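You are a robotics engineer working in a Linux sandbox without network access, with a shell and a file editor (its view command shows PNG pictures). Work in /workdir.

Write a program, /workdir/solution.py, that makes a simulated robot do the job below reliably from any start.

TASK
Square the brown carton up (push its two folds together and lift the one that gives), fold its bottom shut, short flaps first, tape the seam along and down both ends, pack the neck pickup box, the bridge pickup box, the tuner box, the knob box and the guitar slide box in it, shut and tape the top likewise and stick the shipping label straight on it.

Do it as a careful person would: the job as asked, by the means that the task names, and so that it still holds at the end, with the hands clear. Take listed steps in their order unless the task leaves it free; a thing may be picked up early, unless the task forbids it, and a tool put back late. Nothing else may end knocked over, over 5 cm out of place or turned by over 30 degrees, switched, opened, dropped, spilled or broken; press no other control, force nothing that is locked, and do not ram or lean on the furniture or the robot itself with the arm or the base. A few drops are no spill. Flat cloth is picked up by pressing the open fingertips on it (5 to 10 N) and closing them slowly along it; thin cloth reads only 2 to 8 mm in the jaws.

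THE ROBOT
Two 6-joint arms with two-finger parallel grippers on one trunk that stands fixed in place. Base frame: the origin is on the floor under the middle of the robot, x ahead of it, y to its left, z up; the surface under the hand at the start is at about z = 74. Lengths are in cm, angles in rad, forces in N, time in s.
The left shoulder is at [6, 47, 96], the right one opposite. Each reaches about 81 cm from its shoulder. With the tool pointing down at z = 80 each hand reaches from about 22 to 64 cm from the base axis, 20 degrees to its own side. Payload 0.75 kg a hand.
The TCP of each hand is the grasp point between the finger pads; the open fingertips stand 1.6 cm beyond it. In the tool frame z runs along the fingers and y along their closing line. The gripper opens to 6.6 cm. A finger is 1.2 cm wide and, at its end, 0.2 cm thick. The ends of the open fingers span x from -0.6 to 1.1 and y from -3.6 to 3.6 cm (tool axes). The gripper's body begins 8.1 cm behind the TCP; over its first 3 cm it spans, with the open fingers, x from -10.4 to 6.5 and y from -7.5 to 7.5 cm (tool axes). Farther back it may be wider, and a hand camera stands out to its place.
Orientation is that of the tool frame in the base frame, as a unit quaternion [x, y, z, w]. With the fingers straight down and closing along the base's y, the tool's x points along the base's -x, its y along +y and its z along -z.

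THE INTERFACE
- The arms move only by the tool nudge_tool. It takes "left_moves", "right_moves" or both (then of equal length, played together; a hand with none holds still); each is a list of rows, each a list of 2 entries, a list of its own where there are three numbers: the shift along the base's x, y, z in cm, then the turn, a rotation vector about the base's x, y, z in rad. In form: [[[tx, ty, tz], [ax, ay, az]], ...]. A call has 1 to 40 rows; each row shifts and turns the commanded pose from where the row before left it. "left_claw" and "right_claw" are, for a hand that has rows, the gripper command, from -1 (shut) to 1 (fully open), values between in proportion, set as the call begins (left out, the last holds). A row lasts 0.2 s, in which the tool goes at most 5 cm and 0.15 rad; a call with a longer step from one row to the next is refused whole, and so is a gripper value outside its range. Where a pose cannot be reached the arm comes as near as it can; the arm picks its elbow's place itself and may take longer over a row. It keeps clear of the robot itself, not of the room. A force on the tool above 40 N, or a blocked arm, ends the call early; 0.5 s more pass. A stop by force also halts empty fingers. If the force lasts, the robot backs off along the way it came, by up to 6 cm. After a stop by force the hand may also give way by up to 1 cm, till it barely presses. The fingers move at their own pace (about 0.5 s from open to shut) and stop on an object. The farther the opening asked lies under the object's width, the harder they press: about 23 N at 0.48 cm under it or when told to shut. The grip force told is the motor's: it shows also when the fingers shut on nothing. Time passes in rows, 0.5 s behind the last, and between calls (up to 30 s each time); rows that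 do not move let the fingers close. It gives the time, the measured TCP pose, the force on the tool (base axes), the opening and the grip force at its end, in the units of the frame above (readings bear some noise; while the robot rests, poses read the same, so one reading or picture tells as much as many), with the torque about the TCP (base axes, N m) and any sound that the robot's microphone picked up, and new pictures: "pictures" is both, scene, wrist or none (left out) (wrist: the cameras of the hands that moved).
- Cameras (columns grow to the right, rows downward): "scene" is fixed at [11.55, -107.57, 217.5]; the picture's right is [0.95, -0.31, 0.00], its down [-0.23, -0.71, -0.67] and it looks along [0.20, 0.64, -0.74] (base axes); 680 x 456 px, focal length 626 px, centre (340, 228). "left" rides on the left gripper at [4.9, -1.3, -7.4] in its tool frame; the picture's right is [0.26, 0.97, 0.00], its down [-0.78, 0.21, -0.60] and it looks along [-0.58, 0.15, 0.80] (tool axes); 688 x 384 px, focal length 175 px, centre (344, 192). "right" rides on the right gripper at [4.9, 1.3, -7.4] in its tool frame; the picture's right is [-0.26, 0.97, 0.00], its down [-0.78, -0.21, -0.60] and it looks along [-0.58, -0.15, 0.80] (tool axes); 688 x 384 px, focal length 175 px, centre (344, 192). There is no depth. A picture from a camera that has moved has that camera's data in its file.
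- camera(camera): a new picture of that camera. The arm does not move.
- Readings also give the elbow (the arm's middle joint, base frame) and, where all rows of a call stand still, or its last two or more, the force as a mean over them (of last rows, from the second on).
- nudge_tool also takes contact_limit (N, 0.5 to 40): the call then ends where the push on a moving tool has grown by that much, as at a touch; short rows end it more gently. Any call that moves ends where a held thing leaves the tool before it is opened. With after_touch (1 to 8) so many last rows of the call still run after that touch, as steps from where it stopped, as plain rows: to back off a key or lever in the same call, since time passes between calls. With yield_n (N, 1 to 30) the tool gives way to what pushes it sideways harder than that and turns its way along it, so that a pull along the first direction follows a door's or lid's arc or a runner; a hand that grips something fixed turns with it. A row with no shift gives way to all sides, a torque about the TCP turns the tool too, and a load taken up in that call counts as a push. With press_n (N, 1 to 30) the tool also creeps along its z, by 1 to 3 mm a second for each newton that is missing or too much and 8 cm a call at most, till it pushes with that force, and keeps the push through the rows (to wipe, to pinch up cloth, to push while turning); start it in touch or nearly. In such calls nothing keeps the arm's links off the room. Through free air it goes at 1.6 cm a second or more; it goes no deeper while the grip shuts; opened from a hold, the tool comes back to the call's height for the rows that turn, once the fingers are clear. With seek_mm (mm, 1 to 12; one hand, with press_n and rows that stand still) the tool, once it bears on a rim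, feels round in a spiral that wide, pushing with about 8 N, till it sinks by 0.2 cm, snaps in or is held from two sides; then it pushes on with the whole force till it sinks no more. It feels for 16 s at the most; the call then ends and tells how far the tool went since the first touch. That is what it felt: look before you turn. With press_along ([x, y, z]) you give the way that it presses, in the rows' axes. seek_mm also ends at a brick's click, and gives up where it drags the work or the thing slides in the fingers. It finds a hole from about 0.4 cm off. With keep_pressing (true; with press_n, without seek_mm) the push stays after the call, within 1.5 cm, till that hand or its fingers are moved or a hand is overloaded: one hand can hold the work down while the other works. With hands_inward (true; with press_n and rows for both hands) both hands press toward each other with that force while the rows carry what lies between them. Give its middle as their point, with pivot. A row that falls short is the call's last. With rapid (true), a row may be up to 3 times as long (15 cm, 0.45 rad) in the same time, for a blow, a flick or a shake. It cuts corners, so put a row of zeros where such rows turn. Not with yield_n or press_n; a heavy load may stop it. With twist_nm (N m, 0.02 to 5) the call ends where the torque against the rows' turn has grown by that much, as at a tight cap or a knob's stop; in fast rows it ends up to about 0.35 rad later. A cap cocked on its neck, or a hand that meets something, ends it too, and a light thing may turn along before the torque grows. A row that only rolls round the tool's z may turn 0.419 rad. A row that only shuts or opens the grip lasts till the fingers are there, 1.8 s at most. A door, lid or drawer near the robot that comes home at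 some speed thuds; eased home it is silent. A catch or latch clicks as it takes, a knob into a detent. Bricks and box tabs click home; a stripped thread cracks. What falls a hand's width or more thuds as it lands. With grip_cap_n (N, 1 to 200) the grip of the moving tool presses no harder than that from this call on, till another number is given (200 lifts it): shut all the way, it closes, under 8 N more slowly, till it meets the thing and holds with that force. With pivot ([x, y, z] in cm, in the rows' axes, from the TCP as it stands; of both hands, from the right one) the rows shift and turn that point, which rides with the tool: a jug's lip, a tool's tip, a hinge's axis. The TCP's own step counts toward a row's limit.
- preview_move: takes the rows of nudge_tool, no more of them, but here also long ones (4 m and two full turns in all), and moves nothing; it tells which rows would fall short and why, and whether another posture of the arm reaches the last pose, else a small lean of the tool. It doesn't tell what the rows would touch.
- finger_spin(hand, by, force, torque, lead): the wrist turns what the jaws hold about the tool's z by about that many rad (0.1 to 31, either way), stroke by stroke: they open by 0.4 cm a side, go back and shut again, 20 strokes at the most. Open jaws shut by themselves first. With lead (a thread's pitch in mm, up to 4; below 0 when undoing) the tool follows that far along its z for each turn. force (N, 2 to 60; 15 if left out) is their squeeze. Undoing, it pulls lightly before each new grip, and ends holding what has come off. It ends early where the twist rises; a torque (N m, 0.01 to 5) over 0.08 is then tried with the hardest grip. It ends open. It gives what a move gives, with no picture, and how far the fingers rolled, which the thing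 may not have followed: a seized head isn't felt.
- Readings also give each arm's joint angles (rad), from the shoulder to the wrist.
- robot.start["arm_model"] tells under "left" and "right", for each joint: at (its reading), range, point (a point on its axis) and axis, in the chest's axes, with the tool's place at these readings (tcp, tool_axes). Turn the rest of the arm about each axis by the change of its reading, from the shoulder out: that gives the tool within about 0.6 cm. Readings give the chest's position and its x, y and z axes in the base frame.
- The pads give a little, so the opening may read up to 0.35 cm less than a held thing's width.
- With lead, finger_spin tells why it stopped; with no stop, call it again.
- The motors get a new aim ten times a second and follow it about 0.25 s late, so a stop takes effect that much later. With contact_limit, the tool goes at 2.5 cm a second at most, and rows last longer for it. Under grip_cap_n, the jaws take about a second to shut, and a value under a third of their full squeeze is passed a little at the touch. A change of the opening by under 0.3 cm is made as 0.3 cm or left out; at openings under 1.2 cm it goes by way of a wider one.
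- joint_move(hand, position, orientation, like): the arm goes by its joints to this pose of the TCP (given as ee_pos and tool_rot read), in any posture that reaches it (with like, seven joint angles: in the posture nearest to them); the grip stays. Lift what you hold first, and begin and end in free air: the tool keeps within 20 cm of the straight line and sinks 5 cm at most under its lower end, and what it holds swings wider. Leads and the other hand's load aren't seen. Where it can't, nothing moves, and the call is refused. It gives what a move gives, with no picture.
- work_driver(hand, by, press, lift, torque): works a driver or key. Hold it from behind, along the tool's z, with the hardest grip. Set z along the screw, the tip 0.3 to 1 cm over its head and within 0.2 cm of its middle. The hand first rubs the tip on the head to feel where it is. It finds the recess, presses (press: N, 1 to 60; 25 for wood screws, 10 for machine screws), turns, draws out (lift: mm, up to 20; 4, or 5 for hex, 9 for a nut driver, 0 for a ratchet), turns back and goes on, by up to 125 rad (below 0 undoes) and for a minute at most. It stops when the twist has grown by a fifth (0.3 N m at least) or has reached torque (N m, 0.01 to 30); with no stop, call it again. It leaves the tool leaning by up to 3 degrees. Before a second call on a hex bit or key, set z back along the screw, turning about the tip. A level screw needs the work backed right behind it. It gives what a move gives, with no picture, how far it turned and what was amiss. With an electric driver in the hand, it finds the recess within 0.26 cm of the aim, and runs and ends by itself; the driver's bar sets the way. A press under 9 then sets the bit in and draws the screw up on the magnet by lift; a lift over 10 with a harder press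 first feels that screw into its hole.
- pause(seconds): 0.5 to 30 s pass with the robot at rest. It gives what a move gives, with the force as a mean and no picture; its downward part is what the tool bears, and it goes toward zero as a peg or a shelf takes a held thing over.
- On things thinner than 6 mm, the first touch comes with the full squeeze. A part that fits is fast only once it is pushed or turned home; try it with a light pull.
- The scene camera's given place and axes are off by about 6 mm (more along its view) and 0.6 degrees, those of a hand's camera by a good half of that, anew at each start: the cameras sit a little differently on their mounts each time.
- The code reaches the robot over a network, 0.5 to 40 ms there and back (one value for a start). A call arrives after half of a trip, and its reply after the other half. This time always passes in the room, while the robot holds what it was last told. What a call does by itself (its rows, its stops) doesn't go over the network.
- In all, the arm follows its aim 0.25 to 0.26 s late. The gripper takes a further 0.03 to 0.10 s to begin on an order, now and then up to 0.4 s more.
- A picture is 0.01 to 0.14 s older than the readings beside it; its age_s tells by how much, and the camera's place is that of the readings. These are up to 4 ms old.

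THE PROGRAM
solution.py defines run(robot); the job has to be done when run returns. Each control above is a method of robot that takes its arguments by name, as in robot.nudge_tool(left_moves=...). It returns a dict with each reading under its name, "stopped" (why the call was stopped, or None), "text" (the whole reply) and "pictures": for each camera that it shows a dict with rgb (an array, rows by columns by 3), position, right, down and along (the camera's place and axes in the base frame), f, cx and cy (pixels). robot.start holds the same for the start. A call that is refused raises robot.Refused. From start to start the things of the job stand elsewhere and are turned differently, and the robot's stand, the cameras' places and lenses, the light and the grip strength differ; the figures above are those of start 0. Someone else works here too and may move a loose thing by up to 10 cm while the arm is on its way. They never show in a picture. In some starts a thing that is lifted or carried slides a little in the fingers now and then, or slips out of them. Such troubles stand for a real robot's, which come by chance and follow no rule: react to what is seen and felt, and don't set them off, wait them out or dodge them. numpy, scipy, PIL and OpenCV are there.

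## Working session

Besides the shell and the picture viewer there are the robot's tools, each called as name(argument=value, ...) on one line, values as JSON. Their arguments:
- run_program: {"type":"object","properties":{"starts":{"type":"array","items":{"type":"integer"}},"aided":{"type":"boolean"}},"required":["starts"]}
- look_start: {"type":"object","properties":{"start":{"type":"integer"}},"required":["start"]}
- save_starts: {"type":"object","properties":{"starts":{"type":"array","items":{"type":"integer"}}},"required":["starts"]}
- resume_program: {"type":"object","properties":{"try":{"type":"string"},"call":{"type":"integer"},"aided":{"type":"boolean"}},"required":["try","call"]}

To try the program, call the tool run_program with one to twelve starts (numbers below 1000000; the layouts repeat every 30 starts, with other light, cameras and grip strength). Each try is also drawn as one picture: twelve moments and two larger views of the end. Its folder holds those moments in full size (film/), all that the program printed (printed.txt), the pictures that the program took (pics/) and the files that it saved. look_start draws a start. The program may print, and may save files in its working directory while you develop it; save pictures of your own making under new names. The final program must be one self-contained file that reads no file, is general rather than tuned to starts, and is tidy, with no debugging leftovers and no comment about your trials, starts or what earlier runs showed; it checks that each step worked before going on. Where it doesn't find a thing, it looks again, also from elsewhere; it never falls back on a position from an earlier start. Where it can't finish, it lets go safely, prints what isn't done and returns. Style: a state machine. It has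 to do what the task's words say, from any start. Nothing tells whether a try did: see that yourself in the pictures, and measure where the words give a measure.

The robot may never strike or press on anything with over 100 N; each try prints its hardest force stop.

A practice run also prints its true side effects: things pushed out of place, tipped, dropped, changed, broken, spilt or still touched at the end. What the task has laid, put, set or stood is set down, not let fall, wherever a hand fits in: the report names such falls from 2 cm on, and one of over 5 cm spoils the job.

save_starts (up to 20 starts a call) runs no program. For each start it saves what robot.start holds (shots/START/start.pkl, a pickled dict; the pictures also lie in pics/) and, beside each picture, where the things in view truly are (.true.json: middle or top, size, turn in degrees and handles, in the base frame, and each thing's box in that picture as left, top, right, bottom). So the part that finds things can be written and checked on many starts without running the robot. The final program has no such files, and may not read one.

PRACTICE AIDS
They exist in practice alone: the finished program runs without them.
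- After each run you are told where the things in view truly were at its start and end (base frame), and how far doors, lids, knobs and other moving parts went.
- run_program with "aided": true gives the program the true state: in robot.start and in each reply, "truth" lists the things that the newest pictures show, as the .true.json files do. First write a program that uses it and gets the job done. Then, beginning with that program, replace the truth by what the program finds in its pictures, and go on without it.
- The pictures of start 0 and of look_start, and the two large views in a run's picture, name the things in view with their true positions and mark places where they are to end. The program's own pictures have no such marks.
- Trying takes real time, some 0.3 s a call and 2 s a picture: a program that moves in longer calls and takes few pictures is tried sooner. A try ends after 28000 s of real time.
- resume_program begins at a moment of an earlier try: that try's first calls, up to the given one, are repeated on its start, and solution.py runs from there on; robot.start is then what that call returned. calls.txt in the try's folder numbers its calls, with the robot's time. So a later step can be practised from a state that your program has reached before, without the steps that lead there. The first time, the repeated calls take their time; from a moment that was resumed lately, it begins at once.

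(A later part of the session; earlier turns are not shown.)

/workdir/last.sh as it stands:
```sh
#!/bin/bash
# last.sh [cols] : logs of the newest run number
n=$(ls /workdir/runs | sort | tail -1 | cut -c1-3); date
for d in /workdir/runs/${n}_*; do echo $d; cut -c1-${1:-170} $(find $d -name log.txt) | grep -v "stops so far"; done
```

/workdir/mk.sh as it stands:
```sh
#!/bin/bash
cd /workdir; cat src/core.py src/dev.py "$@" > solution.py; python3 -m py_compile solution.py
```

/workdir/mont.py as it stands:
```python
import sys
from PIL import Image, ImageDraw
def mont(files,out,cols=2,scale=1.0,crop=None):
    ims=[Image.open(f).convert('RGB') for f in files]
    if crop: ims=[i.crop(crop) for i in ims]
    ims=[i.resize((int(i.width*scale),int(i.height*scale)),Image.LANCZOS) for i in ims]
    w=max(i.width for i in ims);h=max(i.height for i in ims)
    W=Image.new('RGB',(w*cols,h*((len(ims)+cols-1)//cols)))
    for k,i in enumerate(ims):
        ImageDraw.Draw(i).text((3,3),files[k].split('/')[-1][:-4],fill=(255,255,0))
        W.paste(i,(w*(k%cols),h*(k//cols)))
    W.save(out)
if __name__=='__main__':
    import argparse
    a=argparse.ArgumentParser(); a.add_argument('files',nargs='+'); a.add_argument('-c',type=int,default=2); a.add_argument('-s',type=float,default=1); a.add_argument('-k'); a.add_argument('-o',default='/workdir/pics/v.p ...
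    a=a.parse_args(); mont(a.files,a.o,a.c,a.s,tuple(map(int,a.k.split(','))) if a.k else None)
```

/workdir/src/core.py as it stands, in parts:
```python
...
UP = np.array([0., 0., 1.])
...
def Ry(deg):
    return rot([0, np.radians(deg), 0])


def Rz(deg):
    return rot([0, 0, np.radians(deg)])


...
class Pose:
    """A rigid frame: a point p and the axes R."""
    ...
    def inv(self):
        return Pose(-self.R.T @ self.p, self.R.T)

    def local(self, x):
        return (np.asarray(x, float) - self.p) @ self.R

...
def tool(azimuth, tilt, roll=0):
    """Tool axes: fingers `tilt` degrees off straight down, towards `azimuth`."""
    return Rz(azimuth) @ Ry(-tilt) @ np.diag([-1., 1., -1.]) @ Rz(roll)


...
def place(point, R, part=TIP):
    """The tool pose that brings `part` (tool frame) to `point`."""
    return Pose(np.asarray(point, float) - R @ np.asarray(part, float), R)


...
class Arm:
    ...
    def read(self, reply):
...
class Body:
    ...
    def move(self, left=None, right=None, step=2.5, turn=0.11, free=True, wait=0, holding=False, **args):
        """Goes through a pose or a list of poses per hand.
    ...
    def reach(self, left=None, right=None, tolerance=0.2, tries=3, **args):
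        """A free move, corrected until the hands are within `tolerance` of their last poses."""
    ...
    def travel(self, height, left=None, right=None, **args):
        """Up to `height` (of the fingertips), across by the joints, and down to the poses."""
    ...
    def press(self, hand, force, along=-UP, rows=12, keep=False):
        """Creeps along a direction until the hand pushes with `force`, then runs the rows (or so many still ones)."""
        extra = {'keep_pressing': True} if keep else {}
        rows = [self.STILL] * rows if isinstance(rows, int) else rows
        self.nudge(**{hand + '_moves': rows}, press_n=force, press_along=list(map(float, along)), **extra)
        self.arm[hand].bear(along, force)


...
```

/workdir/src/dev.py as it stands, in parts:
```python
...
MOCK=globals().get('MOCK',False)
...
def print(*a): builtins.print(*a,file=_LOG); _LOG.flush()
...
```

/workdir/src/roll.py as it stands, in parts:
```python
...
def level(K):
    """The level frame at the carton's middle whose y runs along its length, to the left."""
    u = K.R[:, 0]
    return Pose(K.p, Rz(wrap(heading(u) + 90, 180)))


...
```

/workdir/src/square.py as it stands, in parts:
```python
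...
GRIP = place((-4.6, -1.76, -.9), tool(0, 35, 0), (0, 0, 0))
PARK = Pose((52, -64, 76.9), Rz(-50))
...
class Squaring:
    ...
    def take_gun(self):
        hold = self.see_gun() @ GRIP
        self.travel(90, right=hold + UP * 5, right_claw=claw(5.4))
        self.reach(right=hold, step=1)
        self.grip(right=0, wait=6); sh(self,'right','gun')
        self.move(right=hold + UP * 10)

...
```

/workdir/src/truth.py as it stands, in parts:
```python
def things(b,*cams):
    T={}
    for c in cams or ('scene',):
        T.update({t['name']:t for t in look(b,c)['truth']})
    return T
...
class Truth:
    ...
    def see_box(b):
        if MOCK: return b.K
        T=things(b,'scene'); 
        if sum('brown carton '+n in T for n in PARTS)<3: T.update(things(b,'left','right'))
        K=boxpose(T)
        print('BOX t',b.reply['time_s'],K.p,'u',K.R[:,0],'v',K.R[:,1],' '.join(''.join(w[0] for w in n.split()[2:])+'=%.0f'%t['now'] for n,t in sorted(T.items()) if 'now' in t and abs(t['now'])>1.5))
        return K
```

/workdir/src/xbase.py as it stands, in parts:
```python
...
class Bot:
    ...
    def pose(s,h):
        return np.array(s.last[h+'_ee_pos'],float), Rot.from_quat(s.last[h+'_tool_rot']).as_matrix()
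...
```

```bash
cd /workdir; cd runs/024_start9/pics; python3 ../../../mont.py 009_right.png 014_left.png 019_left.png 022_left.png 026_left.png 030_left.png -c 2 -s 1.3; cat ../log.txt | cut -c1-600 | head -30; ls /workdir/pics
```

```text
 r tip [ 42.99 -26.87  74.63] F [-5. -5.  9.] w 2.2
 [{'name': 'red tape gun', 'centre': [45.9, -23.5, 93.7], 'size': [30.7, 12.5, 5.8], 'yaw': 9.0, 'tilt': 4, 'foot_top_z': [90.2, 97.2], 'handles': [[36.9, -26.8, 93.9]]}]
 [{'name': 'red tape gun', 'centre': [49.0, -2.6, 98.5], 'size': [30.7, 12.5, 5.8], 'yaw': -1.0, 'tilt': 87, 'foot_top_z': [82.1, 114.9], 'handles': [[42.4, -2.6, 105.3]]}]
 [{'name': 'red tape gun', 'centre': [48.8, -2.3, 93.3], 'size': [30.7, 12.5, 5.8], 'yaw': -1.0, 'tilt': 87, 'foot_top_z': [77.0, 109.7], 'handles': [[42.2, -2.3, 100.2]]}]
 r tip [45.97 -0.48 95.  ] F [-1. -1.  0.] w 2.2
[52.69 -2.45 77.95]
 [{'name': 'red tape gun', 'centre': [48.9, -2.1, 92.3], 'size': [30.7, 12.5, 5.8], 'yaw': 1.0, 'tilt': 89, 'foot_top_z': [76.1, 108.5], 'handles': [[42.1, -2.3, 98.9]]}]
 r tip [42.1  -0.47 94.43] F [11.  9. -9.] w 2.2
 [{'name': 'red tape gun', 'centre': [45.0, -2.1, 91.7], 'size': [30.7, 12.5, 5.8], 'yaw': 1.0, 'tilt': 89, 'foot_top_z': [75.5, 107.9], 'handles': [[38.2, -2.3, 98.4]]}]
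 r tip [38.18 -0.51 94.6 ] F [ 9.  8. -9.] w 2.2
 [{'name': 'red tape gun', 'centre': [41.1, -2.2, 92.0], 'size': [30.7, 12.5, 5.8], 'yaw': 1.0, 'tilt': 88, 'foot_top_z': [75.8, 108.2], 'handles': [[34.2, -2.4, 98.6]]}]
 r tip [34.13 -0.56 94.68] F [ 8.  9. -9.] w 2.2
 [{'name': 'red tape gun', 'centre': [36.9, -2.2, 92.0], 'size': [30.7, 12.5, 5.8], 'yaw': 1.0, 'tilt': 89, 'foot_top_z': [75.8, 108.2], 'handles': [[30.1, -2.4, 98.7]]}]
 r tip [ 32.33  -0.38 100.39] F [ 4.  2. -8.] w 2.2
 [{'name': 'red tape gun', 'centre': [35.4, -2.1, 97.9], 'size': [30.7, 12.5, 5.8], 'yaw': 1.0, 'tilt': 89, 'foot_top_z': [81.8, 114.1], 'handles': [[28.5, -2.3, 104.5]]}]
a.png
b.png
m0.png
m12.png
m18.png
m24.png
m6.png
v.png
v2.png
```

View /workdir/pics/v.png

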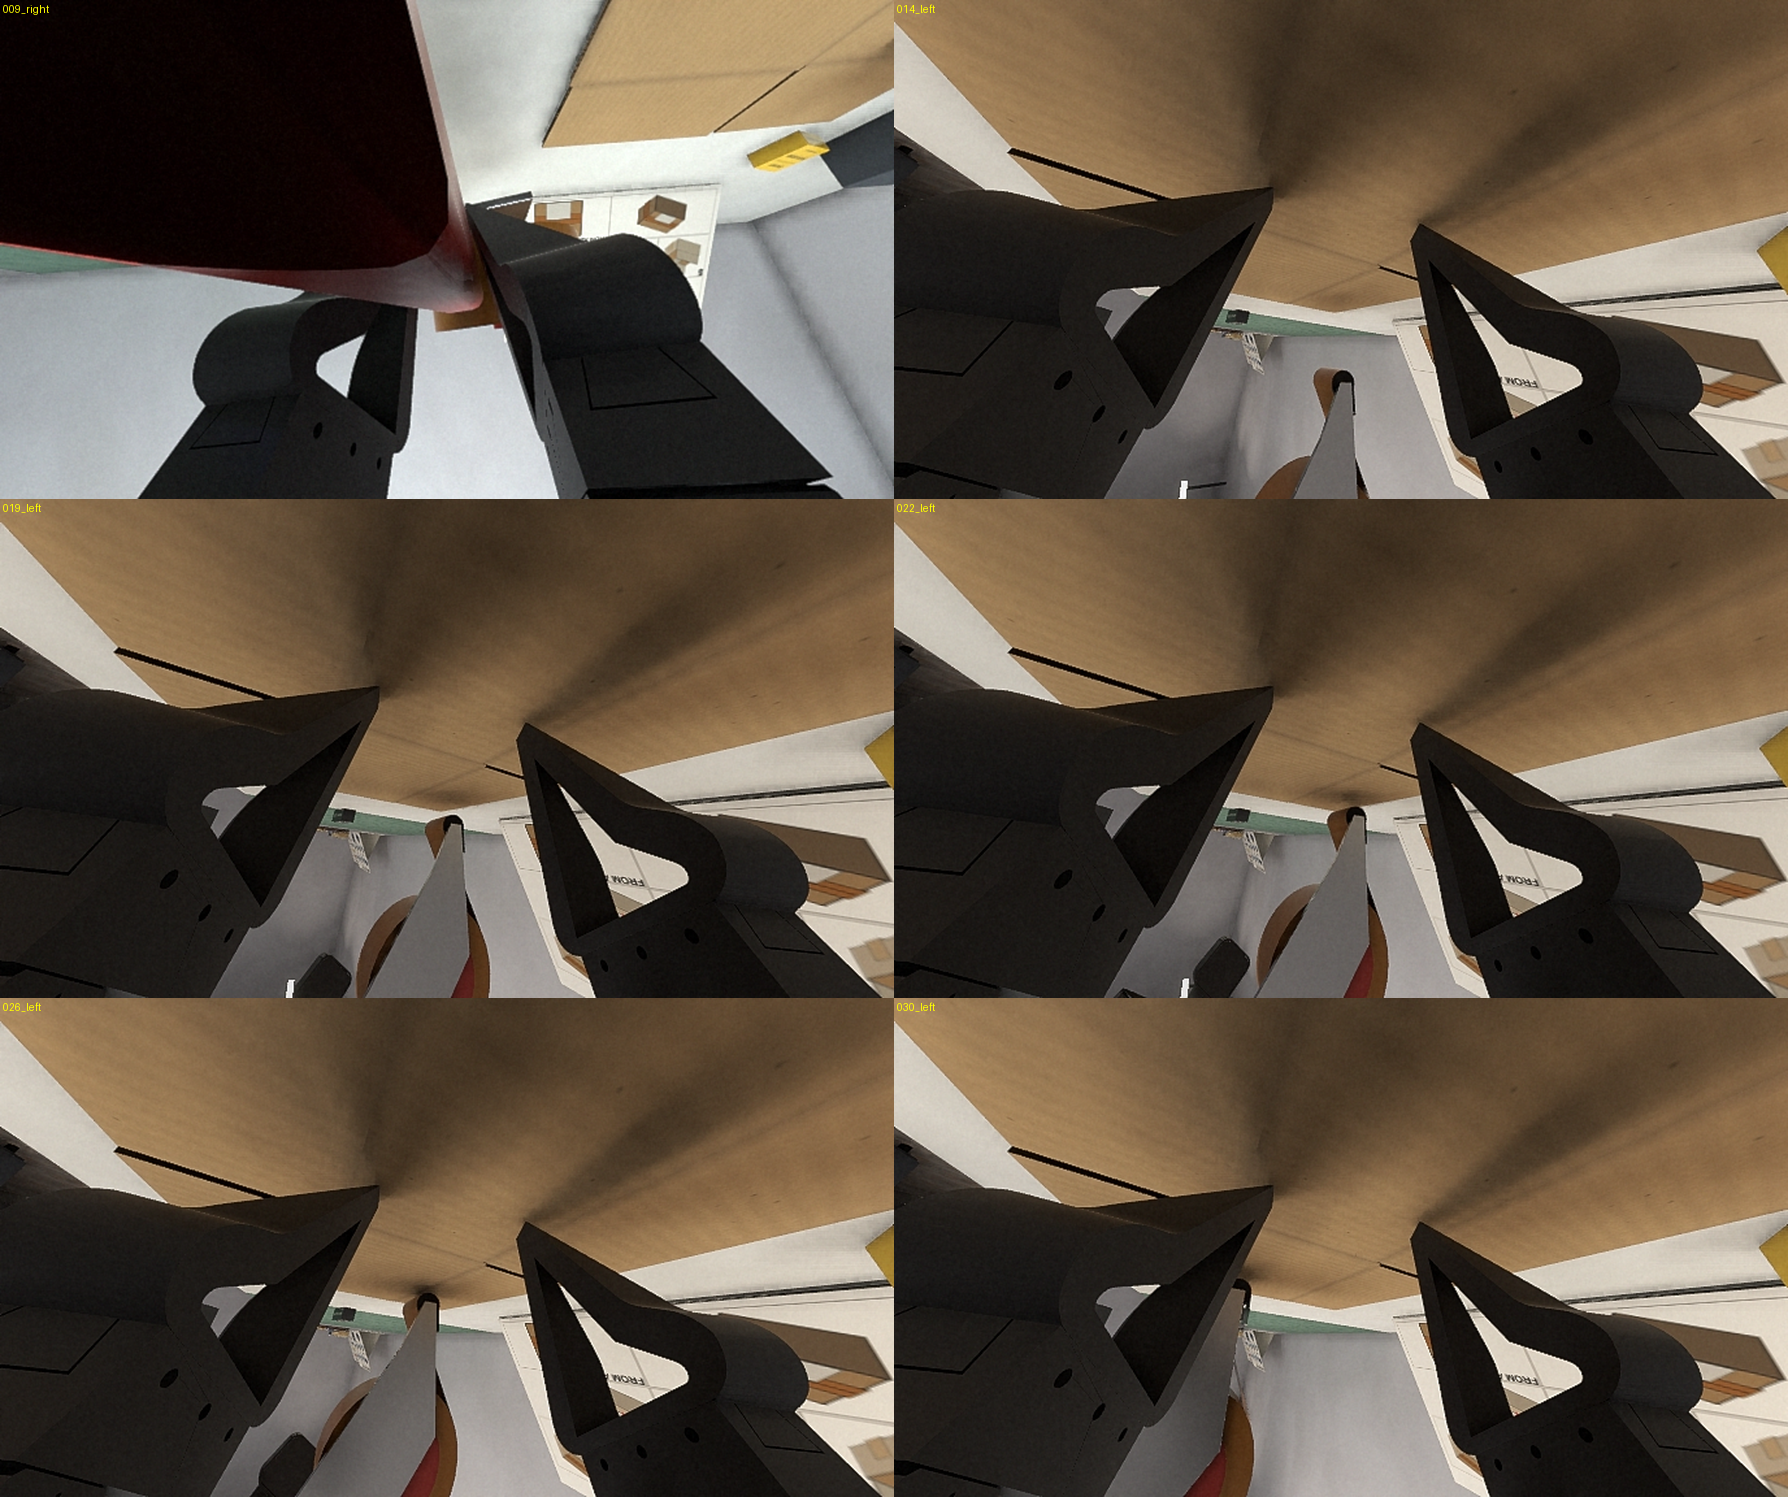

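```bash
cd /workdir; cat top.py util.py; cd runs/024_start9/pics; python3 ../../../mont.py 002_right.png 000_right.png 015_scene.png 024_scene.png -c 2 -s 1.4
```

```text
from util import *
import sys
ims=[]
for s in range(int(sys.argv[1]),int(sys.argv[2])):
    c=load(f'shots/{s}/pics/000_scene')
    k=3
    im=rect(c,(0,0),-90,74,(-70,55),(15,95),k,False)
    # rows: x from 15 (top) ... flip so x up
    for x in range(20,95,10):
        for y in range(-50,70,10):
            cv2.circle(im,(int((70-y)*k),int((95-x)*k)),2 if (x==50 and y==0) else 1,(0,0,255),-1)
    cv2.putText(im,str(s),(3,14),0,.5,(255,0,0),2)
    ims.append(im)
rows=[np.hstack(ims[i:i+4]+[ims[0]*0]*(4-len(ims[i:i+4]))) for i in range(0,len(ims),4)]
Image.fromarray(np.vstack(rows)).save('pics/v.png')
import numpy as np, json, cv2
from PIL import Image
exec(open('/workdir/src/xbase.py').read()); exec(open('/workdir/src/xkin.py').read())
def load(f):
    f=f[:-4] if f.endswith('.png') else f
    c={k:(np.array(v) if isinstance(v,list) else v) for k,v in json.load(open(f+'.json')).items()}
    c['rgb']=np.array(Image.open(f+'.png').convert('RGB')); return c
def proj(c,P):
    d=np.asarray(P,float)-c['position']; z=d@c['along']
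    return np.stack([c['cx']+c['f']*(d@c['right'])/z,c['cy']+c['f']*(d@c['down'])/z],-1)
def back(c,u,v,z):
    d=c['along']+c['right']*(u-c['cx'])/c['f']+c['down']*(v-c['cy'])/c['f']
    return c['position']+d*(z-c['position'][2])/d[2]
def rect(c,o,yaw,z,xr,yr,k=25,grid=True):
    xs=np.arange(xr[0],xr[1],1/k); ys=np.arange(yr[1],yr[0],-1/k)
    X,Y=np.meshgrid(xs,ys); P=np.stack([X,Y,0*X],-1)@Rz(yaw).T+[o[0],o[1],z]
    uv=(proj(c,P)-.5).astype(np.float32); im=cv2.remap(c['rgb'],uv[...,0],uv[...,1],cv2.INTER_CUBIC)
    if grid:
        for x in range(int(xr[0]),int(xr[1])):
            for y in range(int(yr[0]),int(yr[1])):
                cv2.circle(im,(int((x-xr[0])*k),int((yr[1]-y)*k)),2 if x%5==0 and y%5==0 else 1,(0,0,255) if x or y else (0,255,0),-1)
    return im
```

View /workdir/pics/v.png

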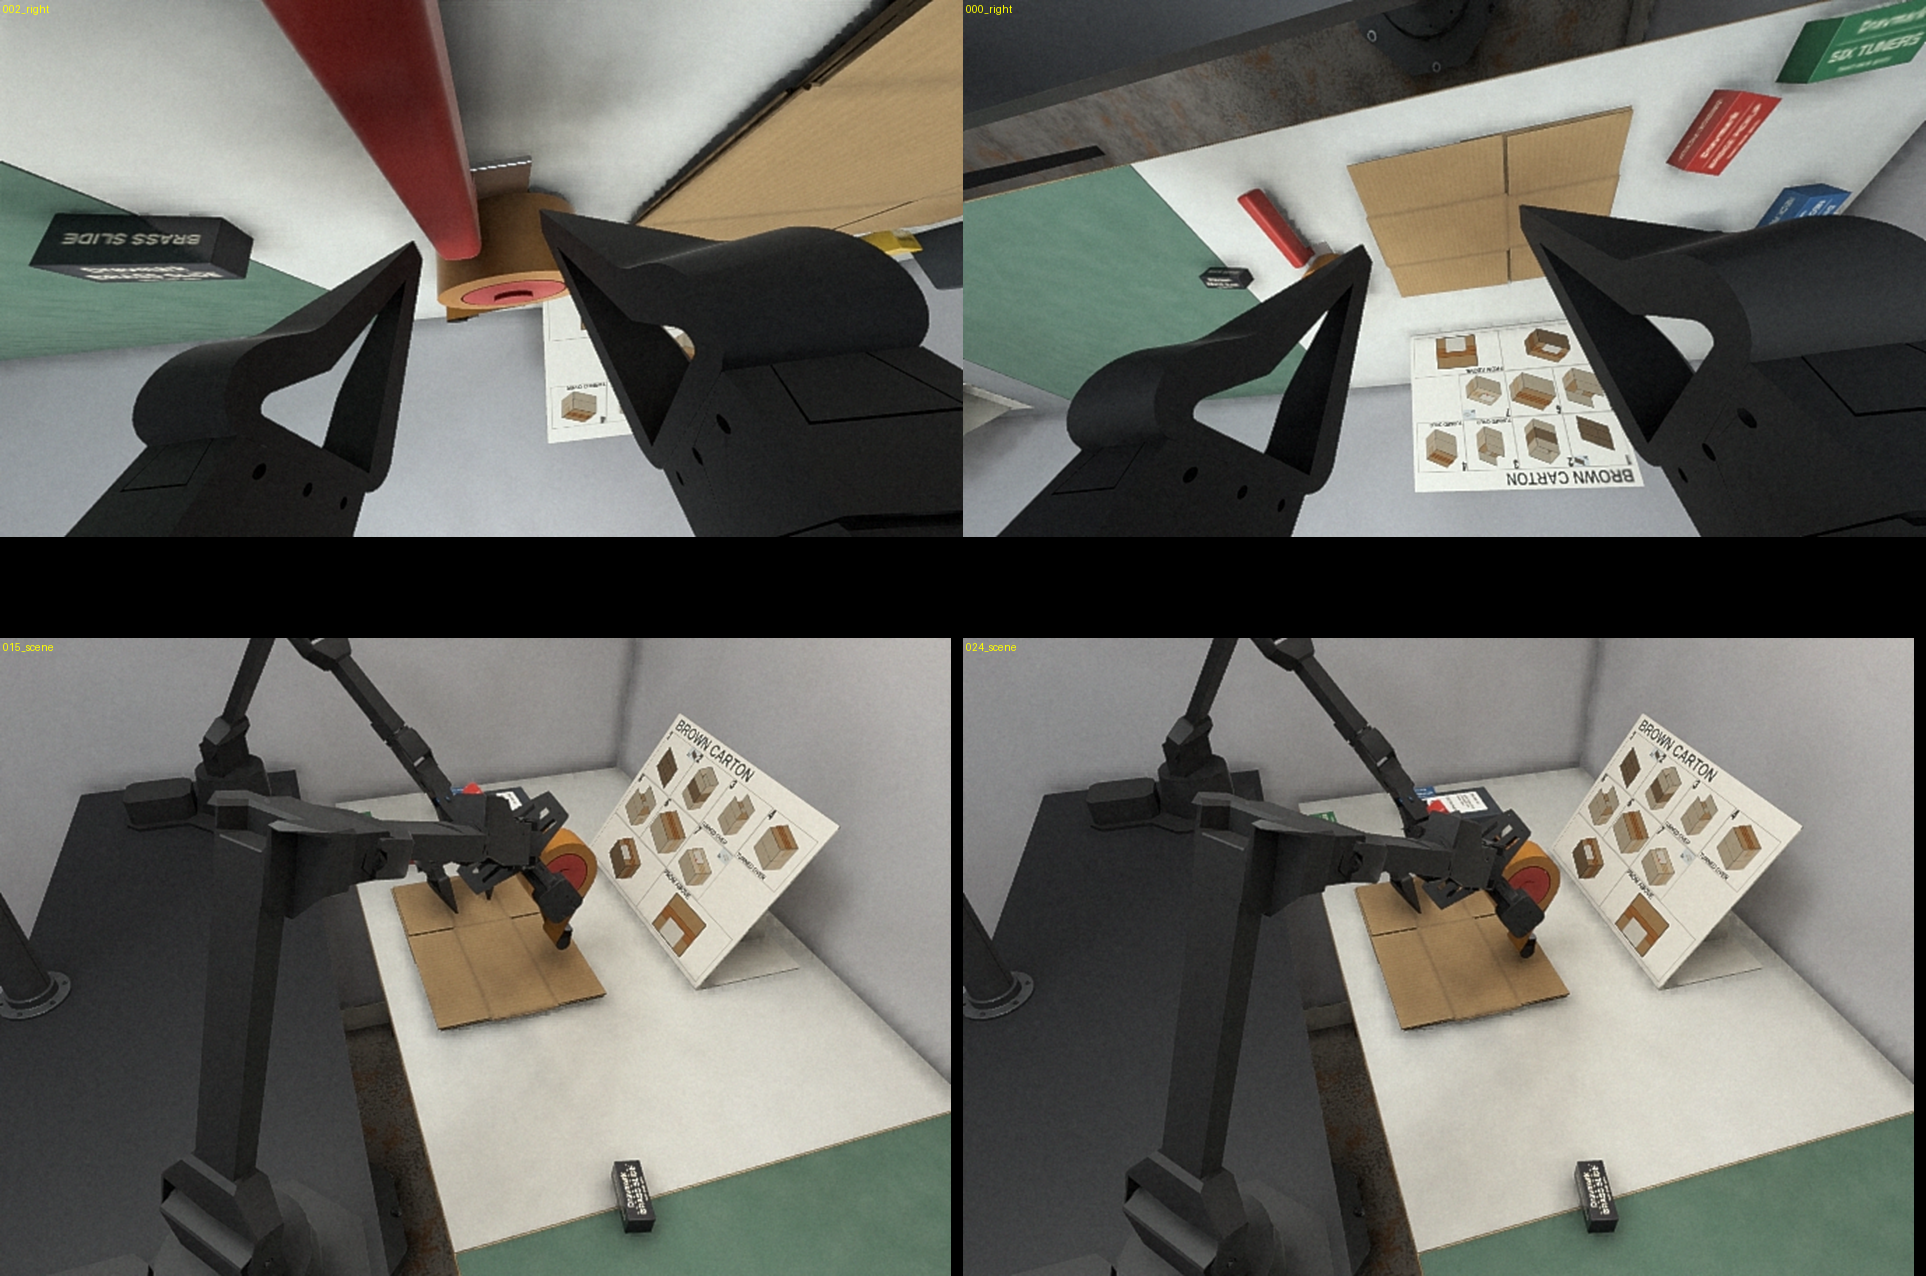

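```bash
cd /workdir; cat runs/025_start9/solution.py | tail -22; cd runs/025_start9/pics; python3 ../../../mont.py 028_left.png 031_left.png 034_left.png 037_left.png 040_left.png 039_scene.png -c 2 -s 1.3
```

```text
    c=T.get('brown carton'); i=T.get('brown carton inside')
    print(tag,'t',b.reply['time_s'],s,(c['centre'],c['yaw'],c['tilt']) if c else '', (i['top'],i['yaw']) if i else '')
def look(b,*cams):
    for c in cams:
        o=b.robot.camera(camera=c)
        for t in o.get('truth',[]) or []: TRUTH[t['name']]=t
    return o
def gunpose(roller,lean,az=0):
    R=Rz(az)@Ry(-lean)@np.array([[0,1,0],[0,0,-1],[-1,0,0.]])
    return place(roller,R,(14.1,-5,0))
GRIP=place((-4.6,-1.76,-.9),tool(0,35,0),(0,0,0))
def tr(b,tag=''):
    print(tag,[(t['name'],t.get('centre'),t.get('size') if 'gun' not in t['name'] else '',t.get('foot_top_z'),t.get('handles')) for t in b.reply['truth'] if 'tape' in t['name']])
def run(robot):
    b=Body(robot)
    look(b,'scene')
    for i in range(2): b.press('right',6); sh(b,'right'); tr(b)
    look(b,'left','scene')
    for i in range(3):
        b.nudge(right_moves=[[[-.6,0,0],[0,0,0]]]*7,press_n=6,press_along=[0,0,-1]); sh(b,'right'); look(b,'left','scene'); tr(b)
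    b.right.reset()
    b.move(right=b.right.goal+vec(-2,0,6),step=.6,free=False,pictures='both'); sh(b,'right'); look(b,'left'); tr(b)
```

View /workdir/pics/v.png

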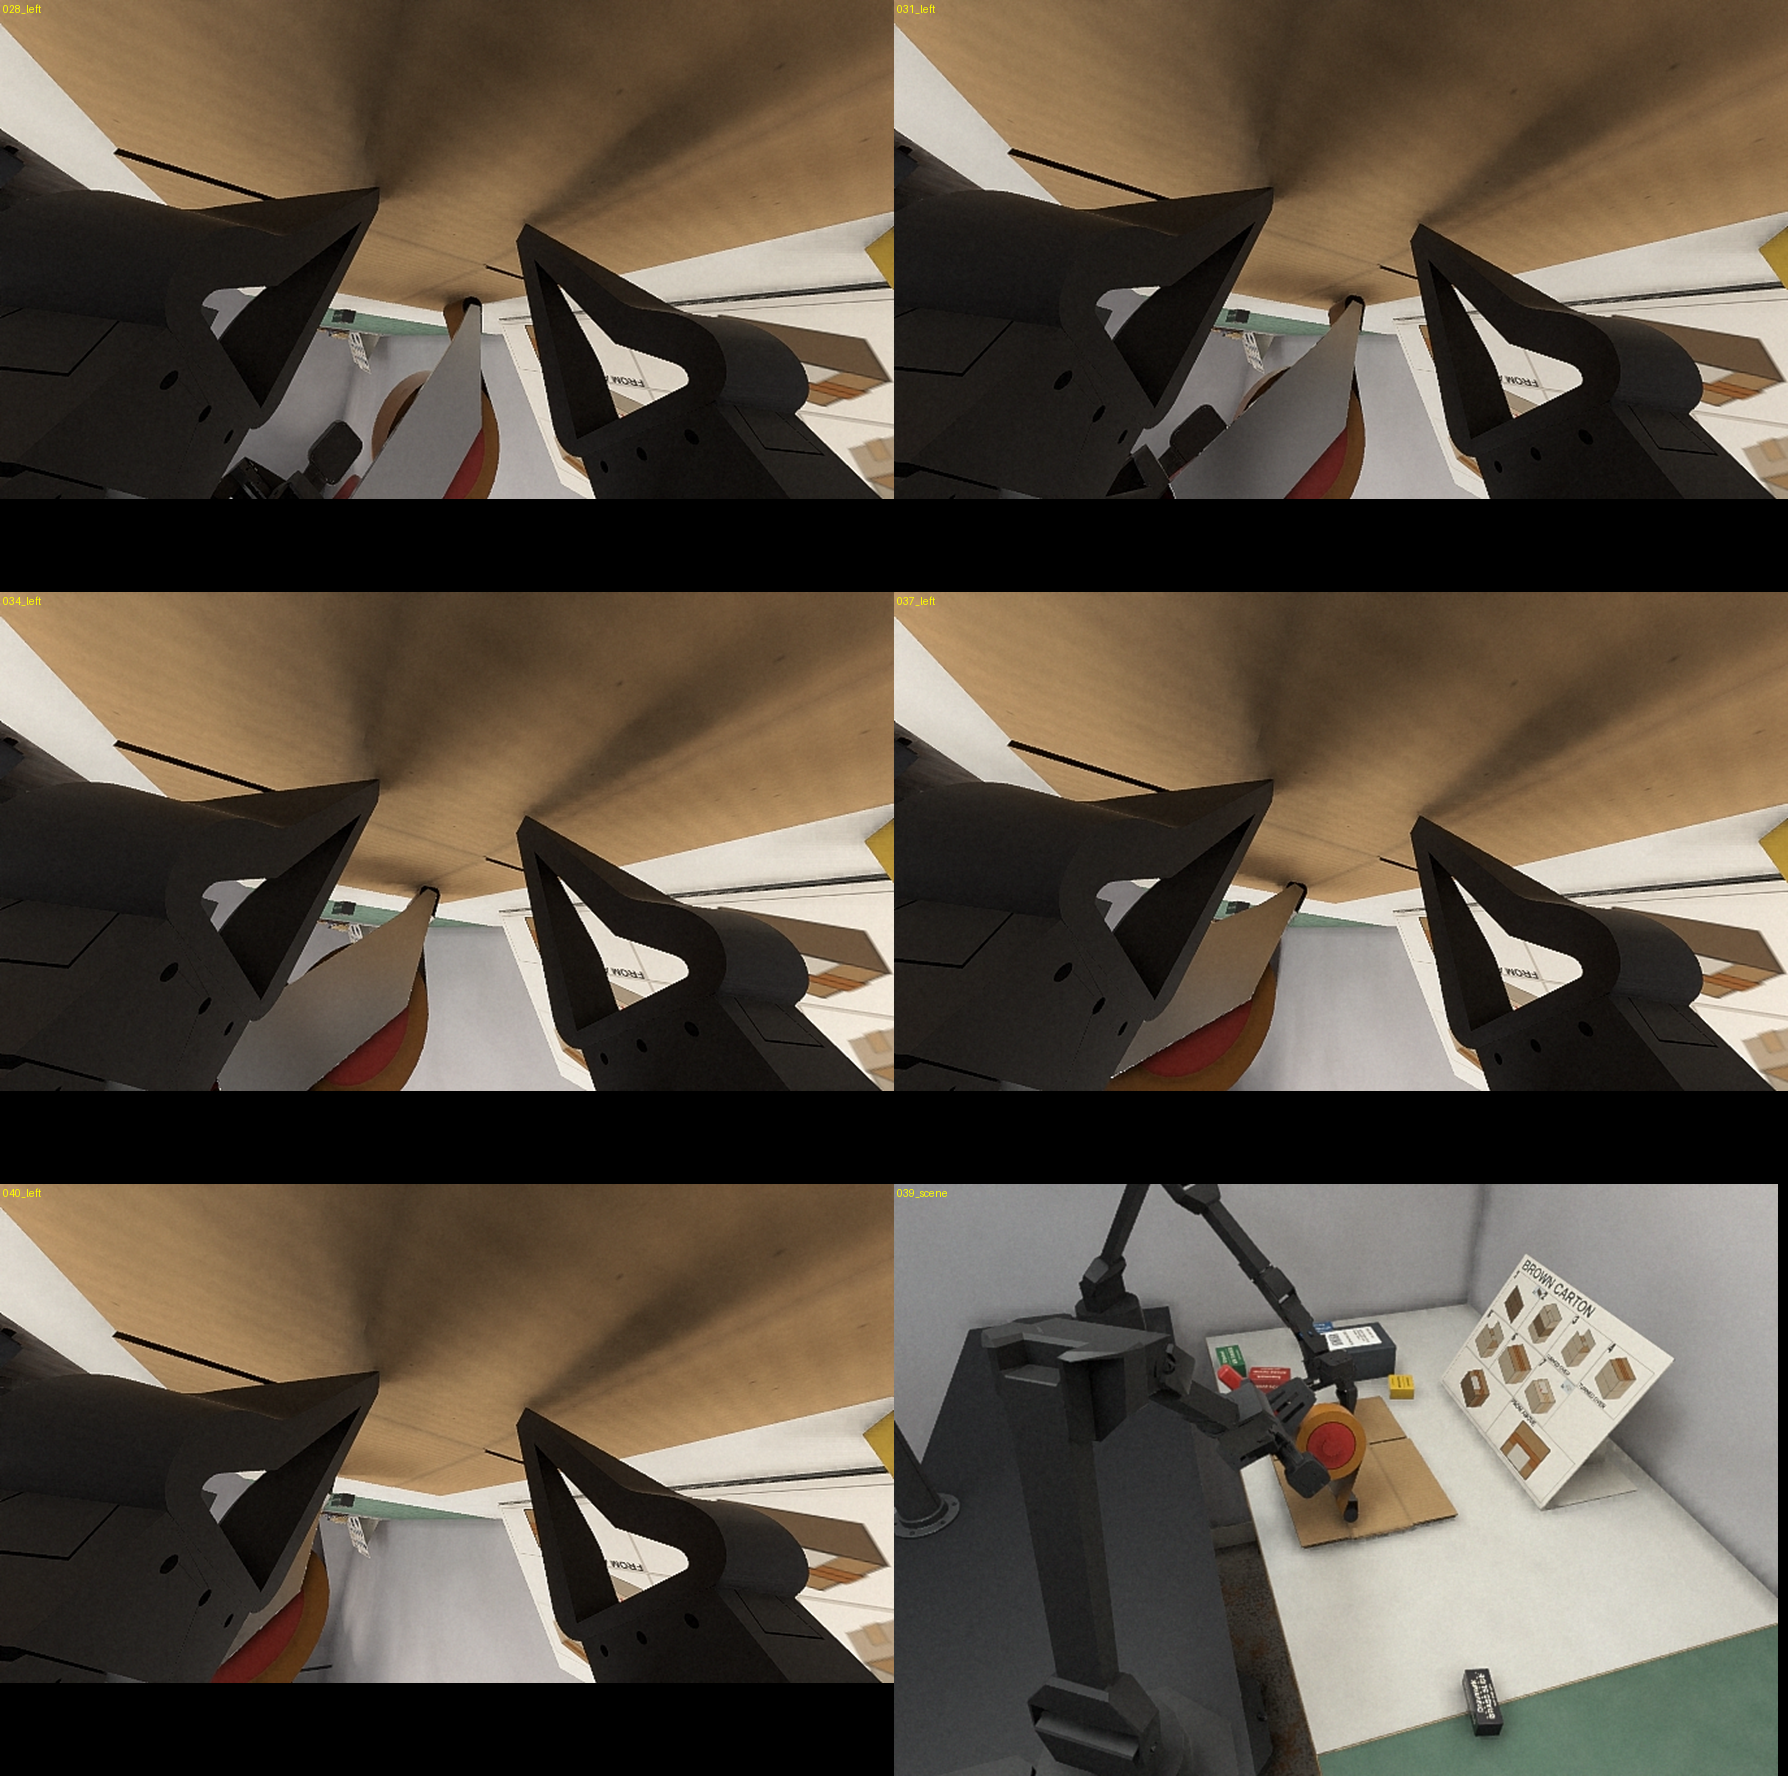

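```bash
cd /workdir; cat > src/t1.py <<'E'
class Job(Truth,Squaring,Turning,Shutting,Body): pass
def gunpose(roller,lean,az=0):
    R=Rz(az)@Ry(-lean)@np.array([[0,1,0],[0,0,-1],[-1,0,0.]])
    return place(roller,R,(14.1,-5,0))
def tg(b,tag,F,*cams):
    G=b.right.pose@GRIP.inv()
    T=things(b,*(cams or ('scene','left')))
    g=T.get('red tape gun')
    print(tag,'t',b.reply['time_s'],'roller',F.local(G(14.1,-5,0)),'F',b.right.force.round(),'w',b.right.width,'bbox read',G.p,'handle read',G(-9.4,-1.76,0),'true',g and (g['centre'],g['handles'],g['yaw'],g['tilt']),[t for n,t in T.items() if 'tape' in n and 'gun' not in n])
def run(robot):
    b=Job(robot); b.K=Pose((43.3,-.8,87.1),Rz(-95))
    if MOCK: b.see_gun=lambda:PARK
    try:
        F=level(b.see_box())
        b.move(right=place((40,-30,104),tool(20,30)))
        b.take_gun()
        at=lambda y,z,lean:F@gunpose((0,y,z),lean,-90)@GRIP
        b.move(right=b.right.goal+UP*10)
        b.travel(100,right=at(-17,3,-10))
        b.reach(right=at(-14,0,-10)); tg(b,'near',F)
        b.press('right',6,F.R[:,1]); tg(b,'wall',F); b.see_box()
        y=F.local((b.right.pose@GRIP.inv())(14.1,-5,0))[1]
        b.press('right',6,F.R[:,1],rows=[[[0,0,.4],[0,0,0]]]*11); tg(b,'up',F); b.see_box()
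        b.move(right=[at(y+.8,5.6,-10),at(y+1.6,6.2,-5),at(y+3,6.2,0)],step=.5,free=False); tg(b,'edge',F)
        b.press('right',6); tg(b,'top',F)
        b.press('right',6,rows=[[list(F.R[:,1]*.5),[0,0,0]]]*12); tg(b,'along',F); b.see_box()
        b.move(right=b.right.goal+UP*4,step=.5,free=False); tg(b,'lift',F); b.see_box()
    except (Failed,AssertionError) as e: print('FAILED',repr(e)); b.see_box()
E
./mk.sh src/square.py src/truth.py src/roll.py src/shut.py src/t1.py; python3 mock.py 7 r
```

```text
mock: fast joint right ['move:244', 'nudge:223'] [ 35.65 -16.78  94.05] [ 0.81  0.24  1.66 -0.04  1.19  0.79]
mock ok 20 calls 41 s
```

resume_program(try="059_start7", call=110, aided=true)

```text
start 7: the program crashed; ended at 167 s after 8 calls; force stops 0; side effects: ship carton back bottom is still touched; ship carton front bottom is still touched; picture: runs/060_start7/film.png
truly, at the start (base frame, cm): neck pickup box middle [34.3, 33.8, 75.8], turned -113.0 degrees; brown carton inside top [44.3, 14.0, 82.3], turned -90.0 degrees; bridge pickup box middle [49.5, 39.4, 75.8], turned 130.0 degrees; tuner box middle [37.9, 51.3, 75.7], turned 65.0 degrees; knob box middle [52.6, 52.6, 75.3], turned -135.0 degrees; guitar slide box middle [56.0, -43.1, 75.5], turned 74.0 degrees; shipping label middle [59.3, 38.0, 81.5], turned -90.0 degrees; brown carton back bottom flap middle [39.7, -2.0, 75.1], turned to 0.0 degrees (shut 90.0, open 0.0); brown carton right bottom flap middle [40.1, -5.0, 74.5], turned to -0.0 degrees (shut 90.0, open 0.0); brown carton front bottom flap middle [39.7, 14.0, 74.2], turned to 0.0 degrees (shut 90.0, open 0.0); brown carton left bottom flap middle [40.1, 17.0, 74.8], turned to 0.0 degrees (shut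 90.0, open 0.0); brown carton back wall middle [48.8, -2.0, 75.1], turned to 178.0 degrees (shut 90.0, open 0.0); brown carton right wall middle [48.8, -5.0, 74.5], turned to 2.0 degrees (shut 90.0, open 0.0); brown carton left wall middle [48.8, 17.0, 74.8], turned to 2.0 degrees (shut 90.0, open 0.0); brown carton back top flap middle [57.9, -2.0, 75.1], turned to 0.0 degrees (shut 90.0, open 0.0); brown carton right top flap middle [57.5, -5.0, 74.5], turned to -0.0 degrees (shut 90.0, open 0.0)
truly, at the end (base frame, cm): brown carton middle [35.1, -0.3, 87.1], turned -95.0 degrees; neck pickup box middle [34.3, 33.8, 75.8], turned -113.0 degrees; brown carton inside top [43.3, -1.1, 91.6], turned -95.0 degrees; bridge pickup box middle [49.5, 39.4, 75.8], turned 130.0 degrees; tuner box middle [37.9, 51.3, 75.7], turned 65.0 degrees; knob box middle [52.6, 52.6, 75.3], turned -135.0 degrees; guitar slide box middle [56.0, -43.1, 75.5], turned 74.0 degrees; shipping label middle [59.3, 38.0, 81.5], turned -90.0 degrees; brown carton left bottom flap middle [44.0, 6.2, 91.8], turned to 89.7 degrees (shut 90.0, open 0.0); brown carton back bottom flap middle [47.4, -1.0, 92.2], turned to 90.0 degrees (shut 90.0, open 0.0); brown carton front bottom flap middle [39.2, -0.7, 92.3], turned to 88.6 degrees (shut 90.0, open 0.0); brown carton left wall middle [44.3, 10.3, 87.1], turned to 91.3 degrees (shut 90.0, open 0.0); brown carton back wall middle [51.5, -1.4, 87.1], turned to 88.7 degrees (shut 90.0, open 0.0); brown carton right bottom flap middle [42.6, -7.9, 91.8], turned to 89.7 degrees (shut 90.0, open 0.0); brown carton right wall middle [42.3, -12.0, 87.1], turned to 91.3 degrees (shut 90.0, open 0.0); brown carton front top flap middle [34.9, -0.3, 78.0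], turned to -2.9 degrees (shut 90.0, open 0.0)
truly, parts that move: brown carton back bottom flap turns from 90 (shut) to 0 (open) degrees: 0 at the start, 0 to 90.3 on the way, 90 at the end; brown carton right bottom flap turns from 90 (shut) to 0 (open) degrees: -0 at the start, -8.9 to 101.1 on the way, 89.7 at the end; brown carton front bottom flap turns from 90 (shut) to 0 (open) degrees: 0 at the start, 0 to 88.6 on the way, 88.6 at the end; brown carton left bottom flap turns from 90 (shut) to 0 (open) degrees: 0 at the start, -8 to 107.2 on the way, 89.7 at the end; brown carton back wall turns from 90 (shut) to 0 (open) degrees: 178 at the start, 88.7 to 178 on the way, 88.7 at the end; brown carton right wall turns from 90 (shut) to 0 (open) degrees: 2 at the start, 2 to 91.3 on the way, 91.3 at the end; brown carton left wall turns from 90 (shut) to 0 (open) degrees: 2 at the start, 2 to 91.3 on the way, 91.3 at the end; brown carton back top flap turns from 90 (shut) to 0 (open) degrees: 0 at the start, 0 to 5.2 on the way, 5.1 at the end
Traceback (most recent call last):
  File "solution.py", line 583, in run
    b.take_gun()
    ~~~~~~~~~~^^
  File "solution.py", line 365, in take_gun
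    hold = self.see_gun() @ GRIP
           ~~~~~~~~~~~~^^
  File "solution.py", line 459, in see_gun
    return b.peek_gun()
           ~~~~~~~~~~^^
  File "solution.py", line 462, in peek_gun
    t=things(b,'right','scene')['red tape gun']; return Pose(t['centre'],Rz(t['yaw']))
      ~~~~~~~~~~~~~~~~~~~~~~~~~^^^^^^^^^^^^^^^^
KeyError: 'red tape gun'
```

```bash
cd /workdir; ./last.sh 260
```

```text
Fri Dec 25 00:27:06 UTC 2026
/workdir/runs/060_start7
BOX t 162.6 [43.32 -0.83 87.11] u [-0.08 -1.   -0.  ] v [ 0.  0. -1.] bbf=90 bw=89 fbf=88 lbf=90 lw=91 rbf=90 rw=91
```

```bash
cd /workdir; python3 - <<'E'
s=open('src/t1.py').read()
s=s.replace("b.move(right=place((40,-30,104),tool(20,30)))","b.travel(100,right=place((44,-52,96),tool(-40,25)))")
open('src/t1.py','w').write(s)
E
./mk.sh src/square.py src/truth.py src/roll.py src/shut.py src/t1.py; python3 mock.py 7 r
```

```text
mock: fast joint right ['travel:281', 'move:244'] [ 35.19 -14.79  96.21] [ 0.84  0.28  1.52 -0.    1.33  0.83]
mock ok 20 calls 42 s
```

resume_program(try="059_start7", call=110, aided=true)

```text
start 7: the program crashed; ended at 169 s after 8 calls; force stops 0; side effects: ship carton back bottom is still touched; ship carton front bottom is still touched; picture: runs/061_start7/film.png
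truly, at the start (base frame, cm): neck pickup box middle [34.3, 33.8, 75.8], turned -113.0 degrees; brown carton inside top [44.3, 14.0, 82.3], turned -90.0 degrees; bridge pickup box middle [49.5, 39.4, 75.8], turned 130.0 degrees; tuner box middle [37.9, 51.3, 75.7], turned 65.0 degrees; knob box middle [52.6, 52.6, 75.3], turned -135.0 degrees; guitar slide box middle [56.0, -43.1, 75.5], turned 74.0 degrees; shipping label middle [59.3, 38.0, 81.5], turned -90.0 degrees; brown carton back bottom flap middle [39.7, -2.0, 75.1], turned to 0.0 degrees (shut 90.0, open 0.0); brown carton right bottom flap middle [40.1, -5.0, 74.5], turned to -0.0 degrees (shut 90.0, open 0.0); brown carton front bottom flap middle [39.7, 14.0, 74.2], turned to 0.0 degrees (shut 90.0, open 0.0); brown carton left bottom flap middle [40.1, 17.0, 74.8], turned to 0.0 degrees (shut 90.0, open 0.0); brown carton back wall middle [48.8, -2.0, 75.1], turned to 178.0 degrees (shut 90.0, open 0.0); brown carton right wall middle [48.8, -5.0, 74.5], turned to 2.0 degrees (shut 90.0, open 0.0); brown carton left wall middle [48.8, 17.0, 74.8], turned to 2.0 degrees (shut 90.0, open 0.0); brown carton back top flap middle [57.9, -2.0, 75.1], turned to 0.0 degrees (shut 90.0, open 0.0); brown carton right top flap middle [57.5, -5.0, 74.5], turned to -0.0 degrees (shut 90.0, open 0.0)
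truly, at the end (base frame, cm): brown carton middle [35.1, -0.3, 87.1], turned -95.0 degrees; neck pickup box middle [34.3, 33.8, 75.8], turned -113.0 degrees; brown carton inside top [43.3, -1.1, 91.6], turned -95.0 degrees; bridge pickup box middle [49.5, 39.4, 75.8], turned 130.0 degrees; tuner box middle [37.9, 51.3, 75.7], turned 65.0 degrees; knob box middle [52.6, 52.6, 75.3], turned -135.0 degrees; guitar slide box middle [56.0, -43.1, 75.5], turned 74.0 degrees; shipping label middle [59.3, 38.0, 81.5], turned -90.0 degrees; brown carton left bottom flap middle [44.0, 6.2, 91.8], turned to 89.7 degrees (shut 90.0, open 0.0); brown carton back bottom flap middle [47.4, -1.0, 92.2], turned to 90.0 degrees (shut 90.0, open 0.0); brown carton front bottom flap middle [39.2, -0.7, 92.3], turned to 88.6 degrees (shut 90.0, open 0.0); brown carton left wall middle [44.3, 10.3, 87.1], turned to 91.3 degrees (shut 90.0, open 0.0); brown carton back wall middle [51.5, -1.4, 87.1], turned to 88.7 degrees (shut 90.0, open 0.0); brown carton right bottom flap middle [42.6, -7.9, 91.8], turned to 89.7 degrees (shut 90.0, open 0.0); brown carton right wall middle [42.3, -12.0, 87.1], turned to 91.3 degrees (shut 90.0, open 0.0); brown carton front top flap middle [34.9, -0.3, 78.0], turned to -2.9 degrees (shut 90.0, open 0.0)
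truly, parts that move: brown carton back bottom flap turns from 90 (shut) to 0 (open) degrees: 0 at the start, 0 to 90 on the way, 90 at the end; brown carton right bottom flap turns from 90 (shut) to 0 (open) degrees: -0 at the start, -0 to 89.7 on the way, 89.7 at the end; brown carton front bottom flap turns from 90 (shut) to 0 (open) degrees: 0 at the start, 0 to 88.6 on the way, 88.6 at the end; brown carton left bottom flap turns from 90 (shut) to 0 (open) degrees: 0 at the start, 0 to 89.7 on the way, 89.7 at the end; brown carton back wall turns from 90 (shut) to 0 (open) degrees: 178 at the start, 88.7 to 178 on the way, 88.7 at the end; brown carton right wall turns from 90 (shut) to 0 (open) degrees: 2 at the start, 2 to 91.3 on the way, 91.3 at the end; brown carton left wall turns from 90 (shut) to 0 (open) degrees: 2 at the start, 2 to 91.3 on the way, 91.3 at the end; brown carton back top flap turns from 90 (shut) to 0 (open) degrees: 0 at the start, 0 to 0 on the way, 0 at the end
Traceback (most recent call last):
  File "solution.py", line 583, in run
    b.take_gun()
    ~~~~~~~~~~^^
  File "solution.py", line 365, in take_gun
    hold = self.see_gun() @ GRIP
           ~~~~~~~~~~~~^^
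  File "solution.py", line 459, in see_gun
    return b.peek_gun()
           ~~~~~~~~~~^^
  File "solution.py", line 462, in peek_gun
    t=things(b,'right','scene')['red tape gun']; return Pose(t['centre'],Rz(t['yaw']))
      ~~~~~~~~~~~~~~~~~~~~~~~~~^^^^^^^^^^^^^^^^
KeyError: 'red tape gun'
```

```bash
cd /workdir; ./last.sh 260
```

```text
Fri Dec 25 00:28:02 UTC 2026
/workdir/runs/061_start7
BOX t 162.6 [43.29 -0.86 87.13] u [-0.08 -1.    0.  ] v [-0. -0. -1.] bbf=90 bw=89 fbf=88 ftf=-3 lbf=90 lw=91 rbf=90 rw=91
```

```bash
cd /workdir; ls runs/061_start7/pics; cd runs/061_start7/pics; python3 ../../../mont.py *right.png *scene.png -c 3 -s .8
```

```text
140_scene.json
140_scene.png
141_scene.json
141_scene.png
143_scene.json
143_scene.png
144_right.json
144_right.png
145_left.json
145_left.png
147_right.json
147_right.png
148_scene.json
148_scene.png
```

View /workdir/pics/v.png

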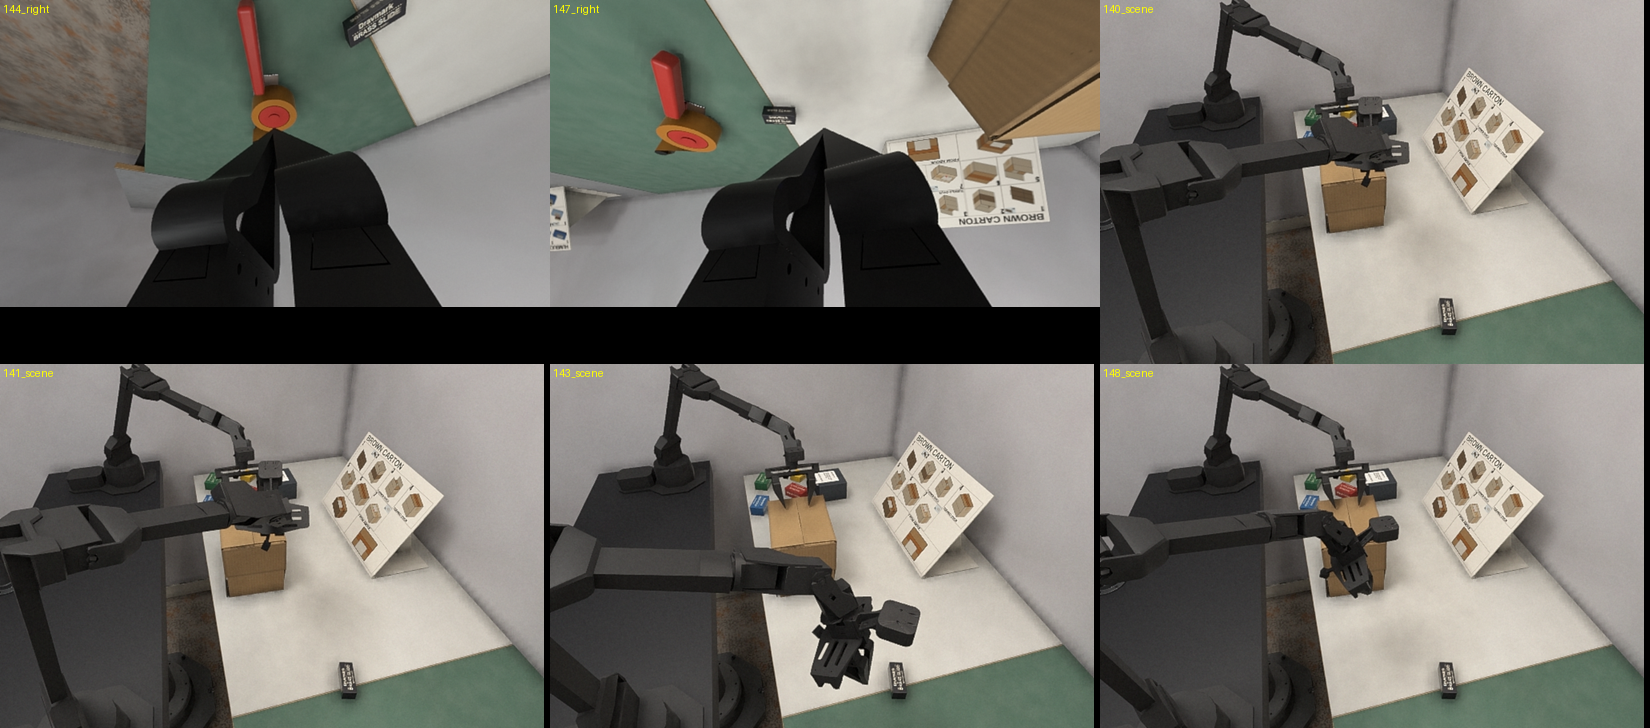

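```bash
cd /workdir; python3 - <<'E'
s=open('src/t1.py').read()
s=s.replace("if MOCK: b.see_gun","b.see_gun")
open('src/t1.py','w').write(s)
E
./mk.sh src/square.py src/truth.py src/roll.py src/shut.py src/t1.py; python3 mock.py 7 r
```

```text
mock: fast joint right ['travel:281', 'move:244'] [ 35.19 -14.79  96.21] [ 0.84  0.28  1.52 -0.    1.33  0.83]
mock ok 20 calls 42 s
```

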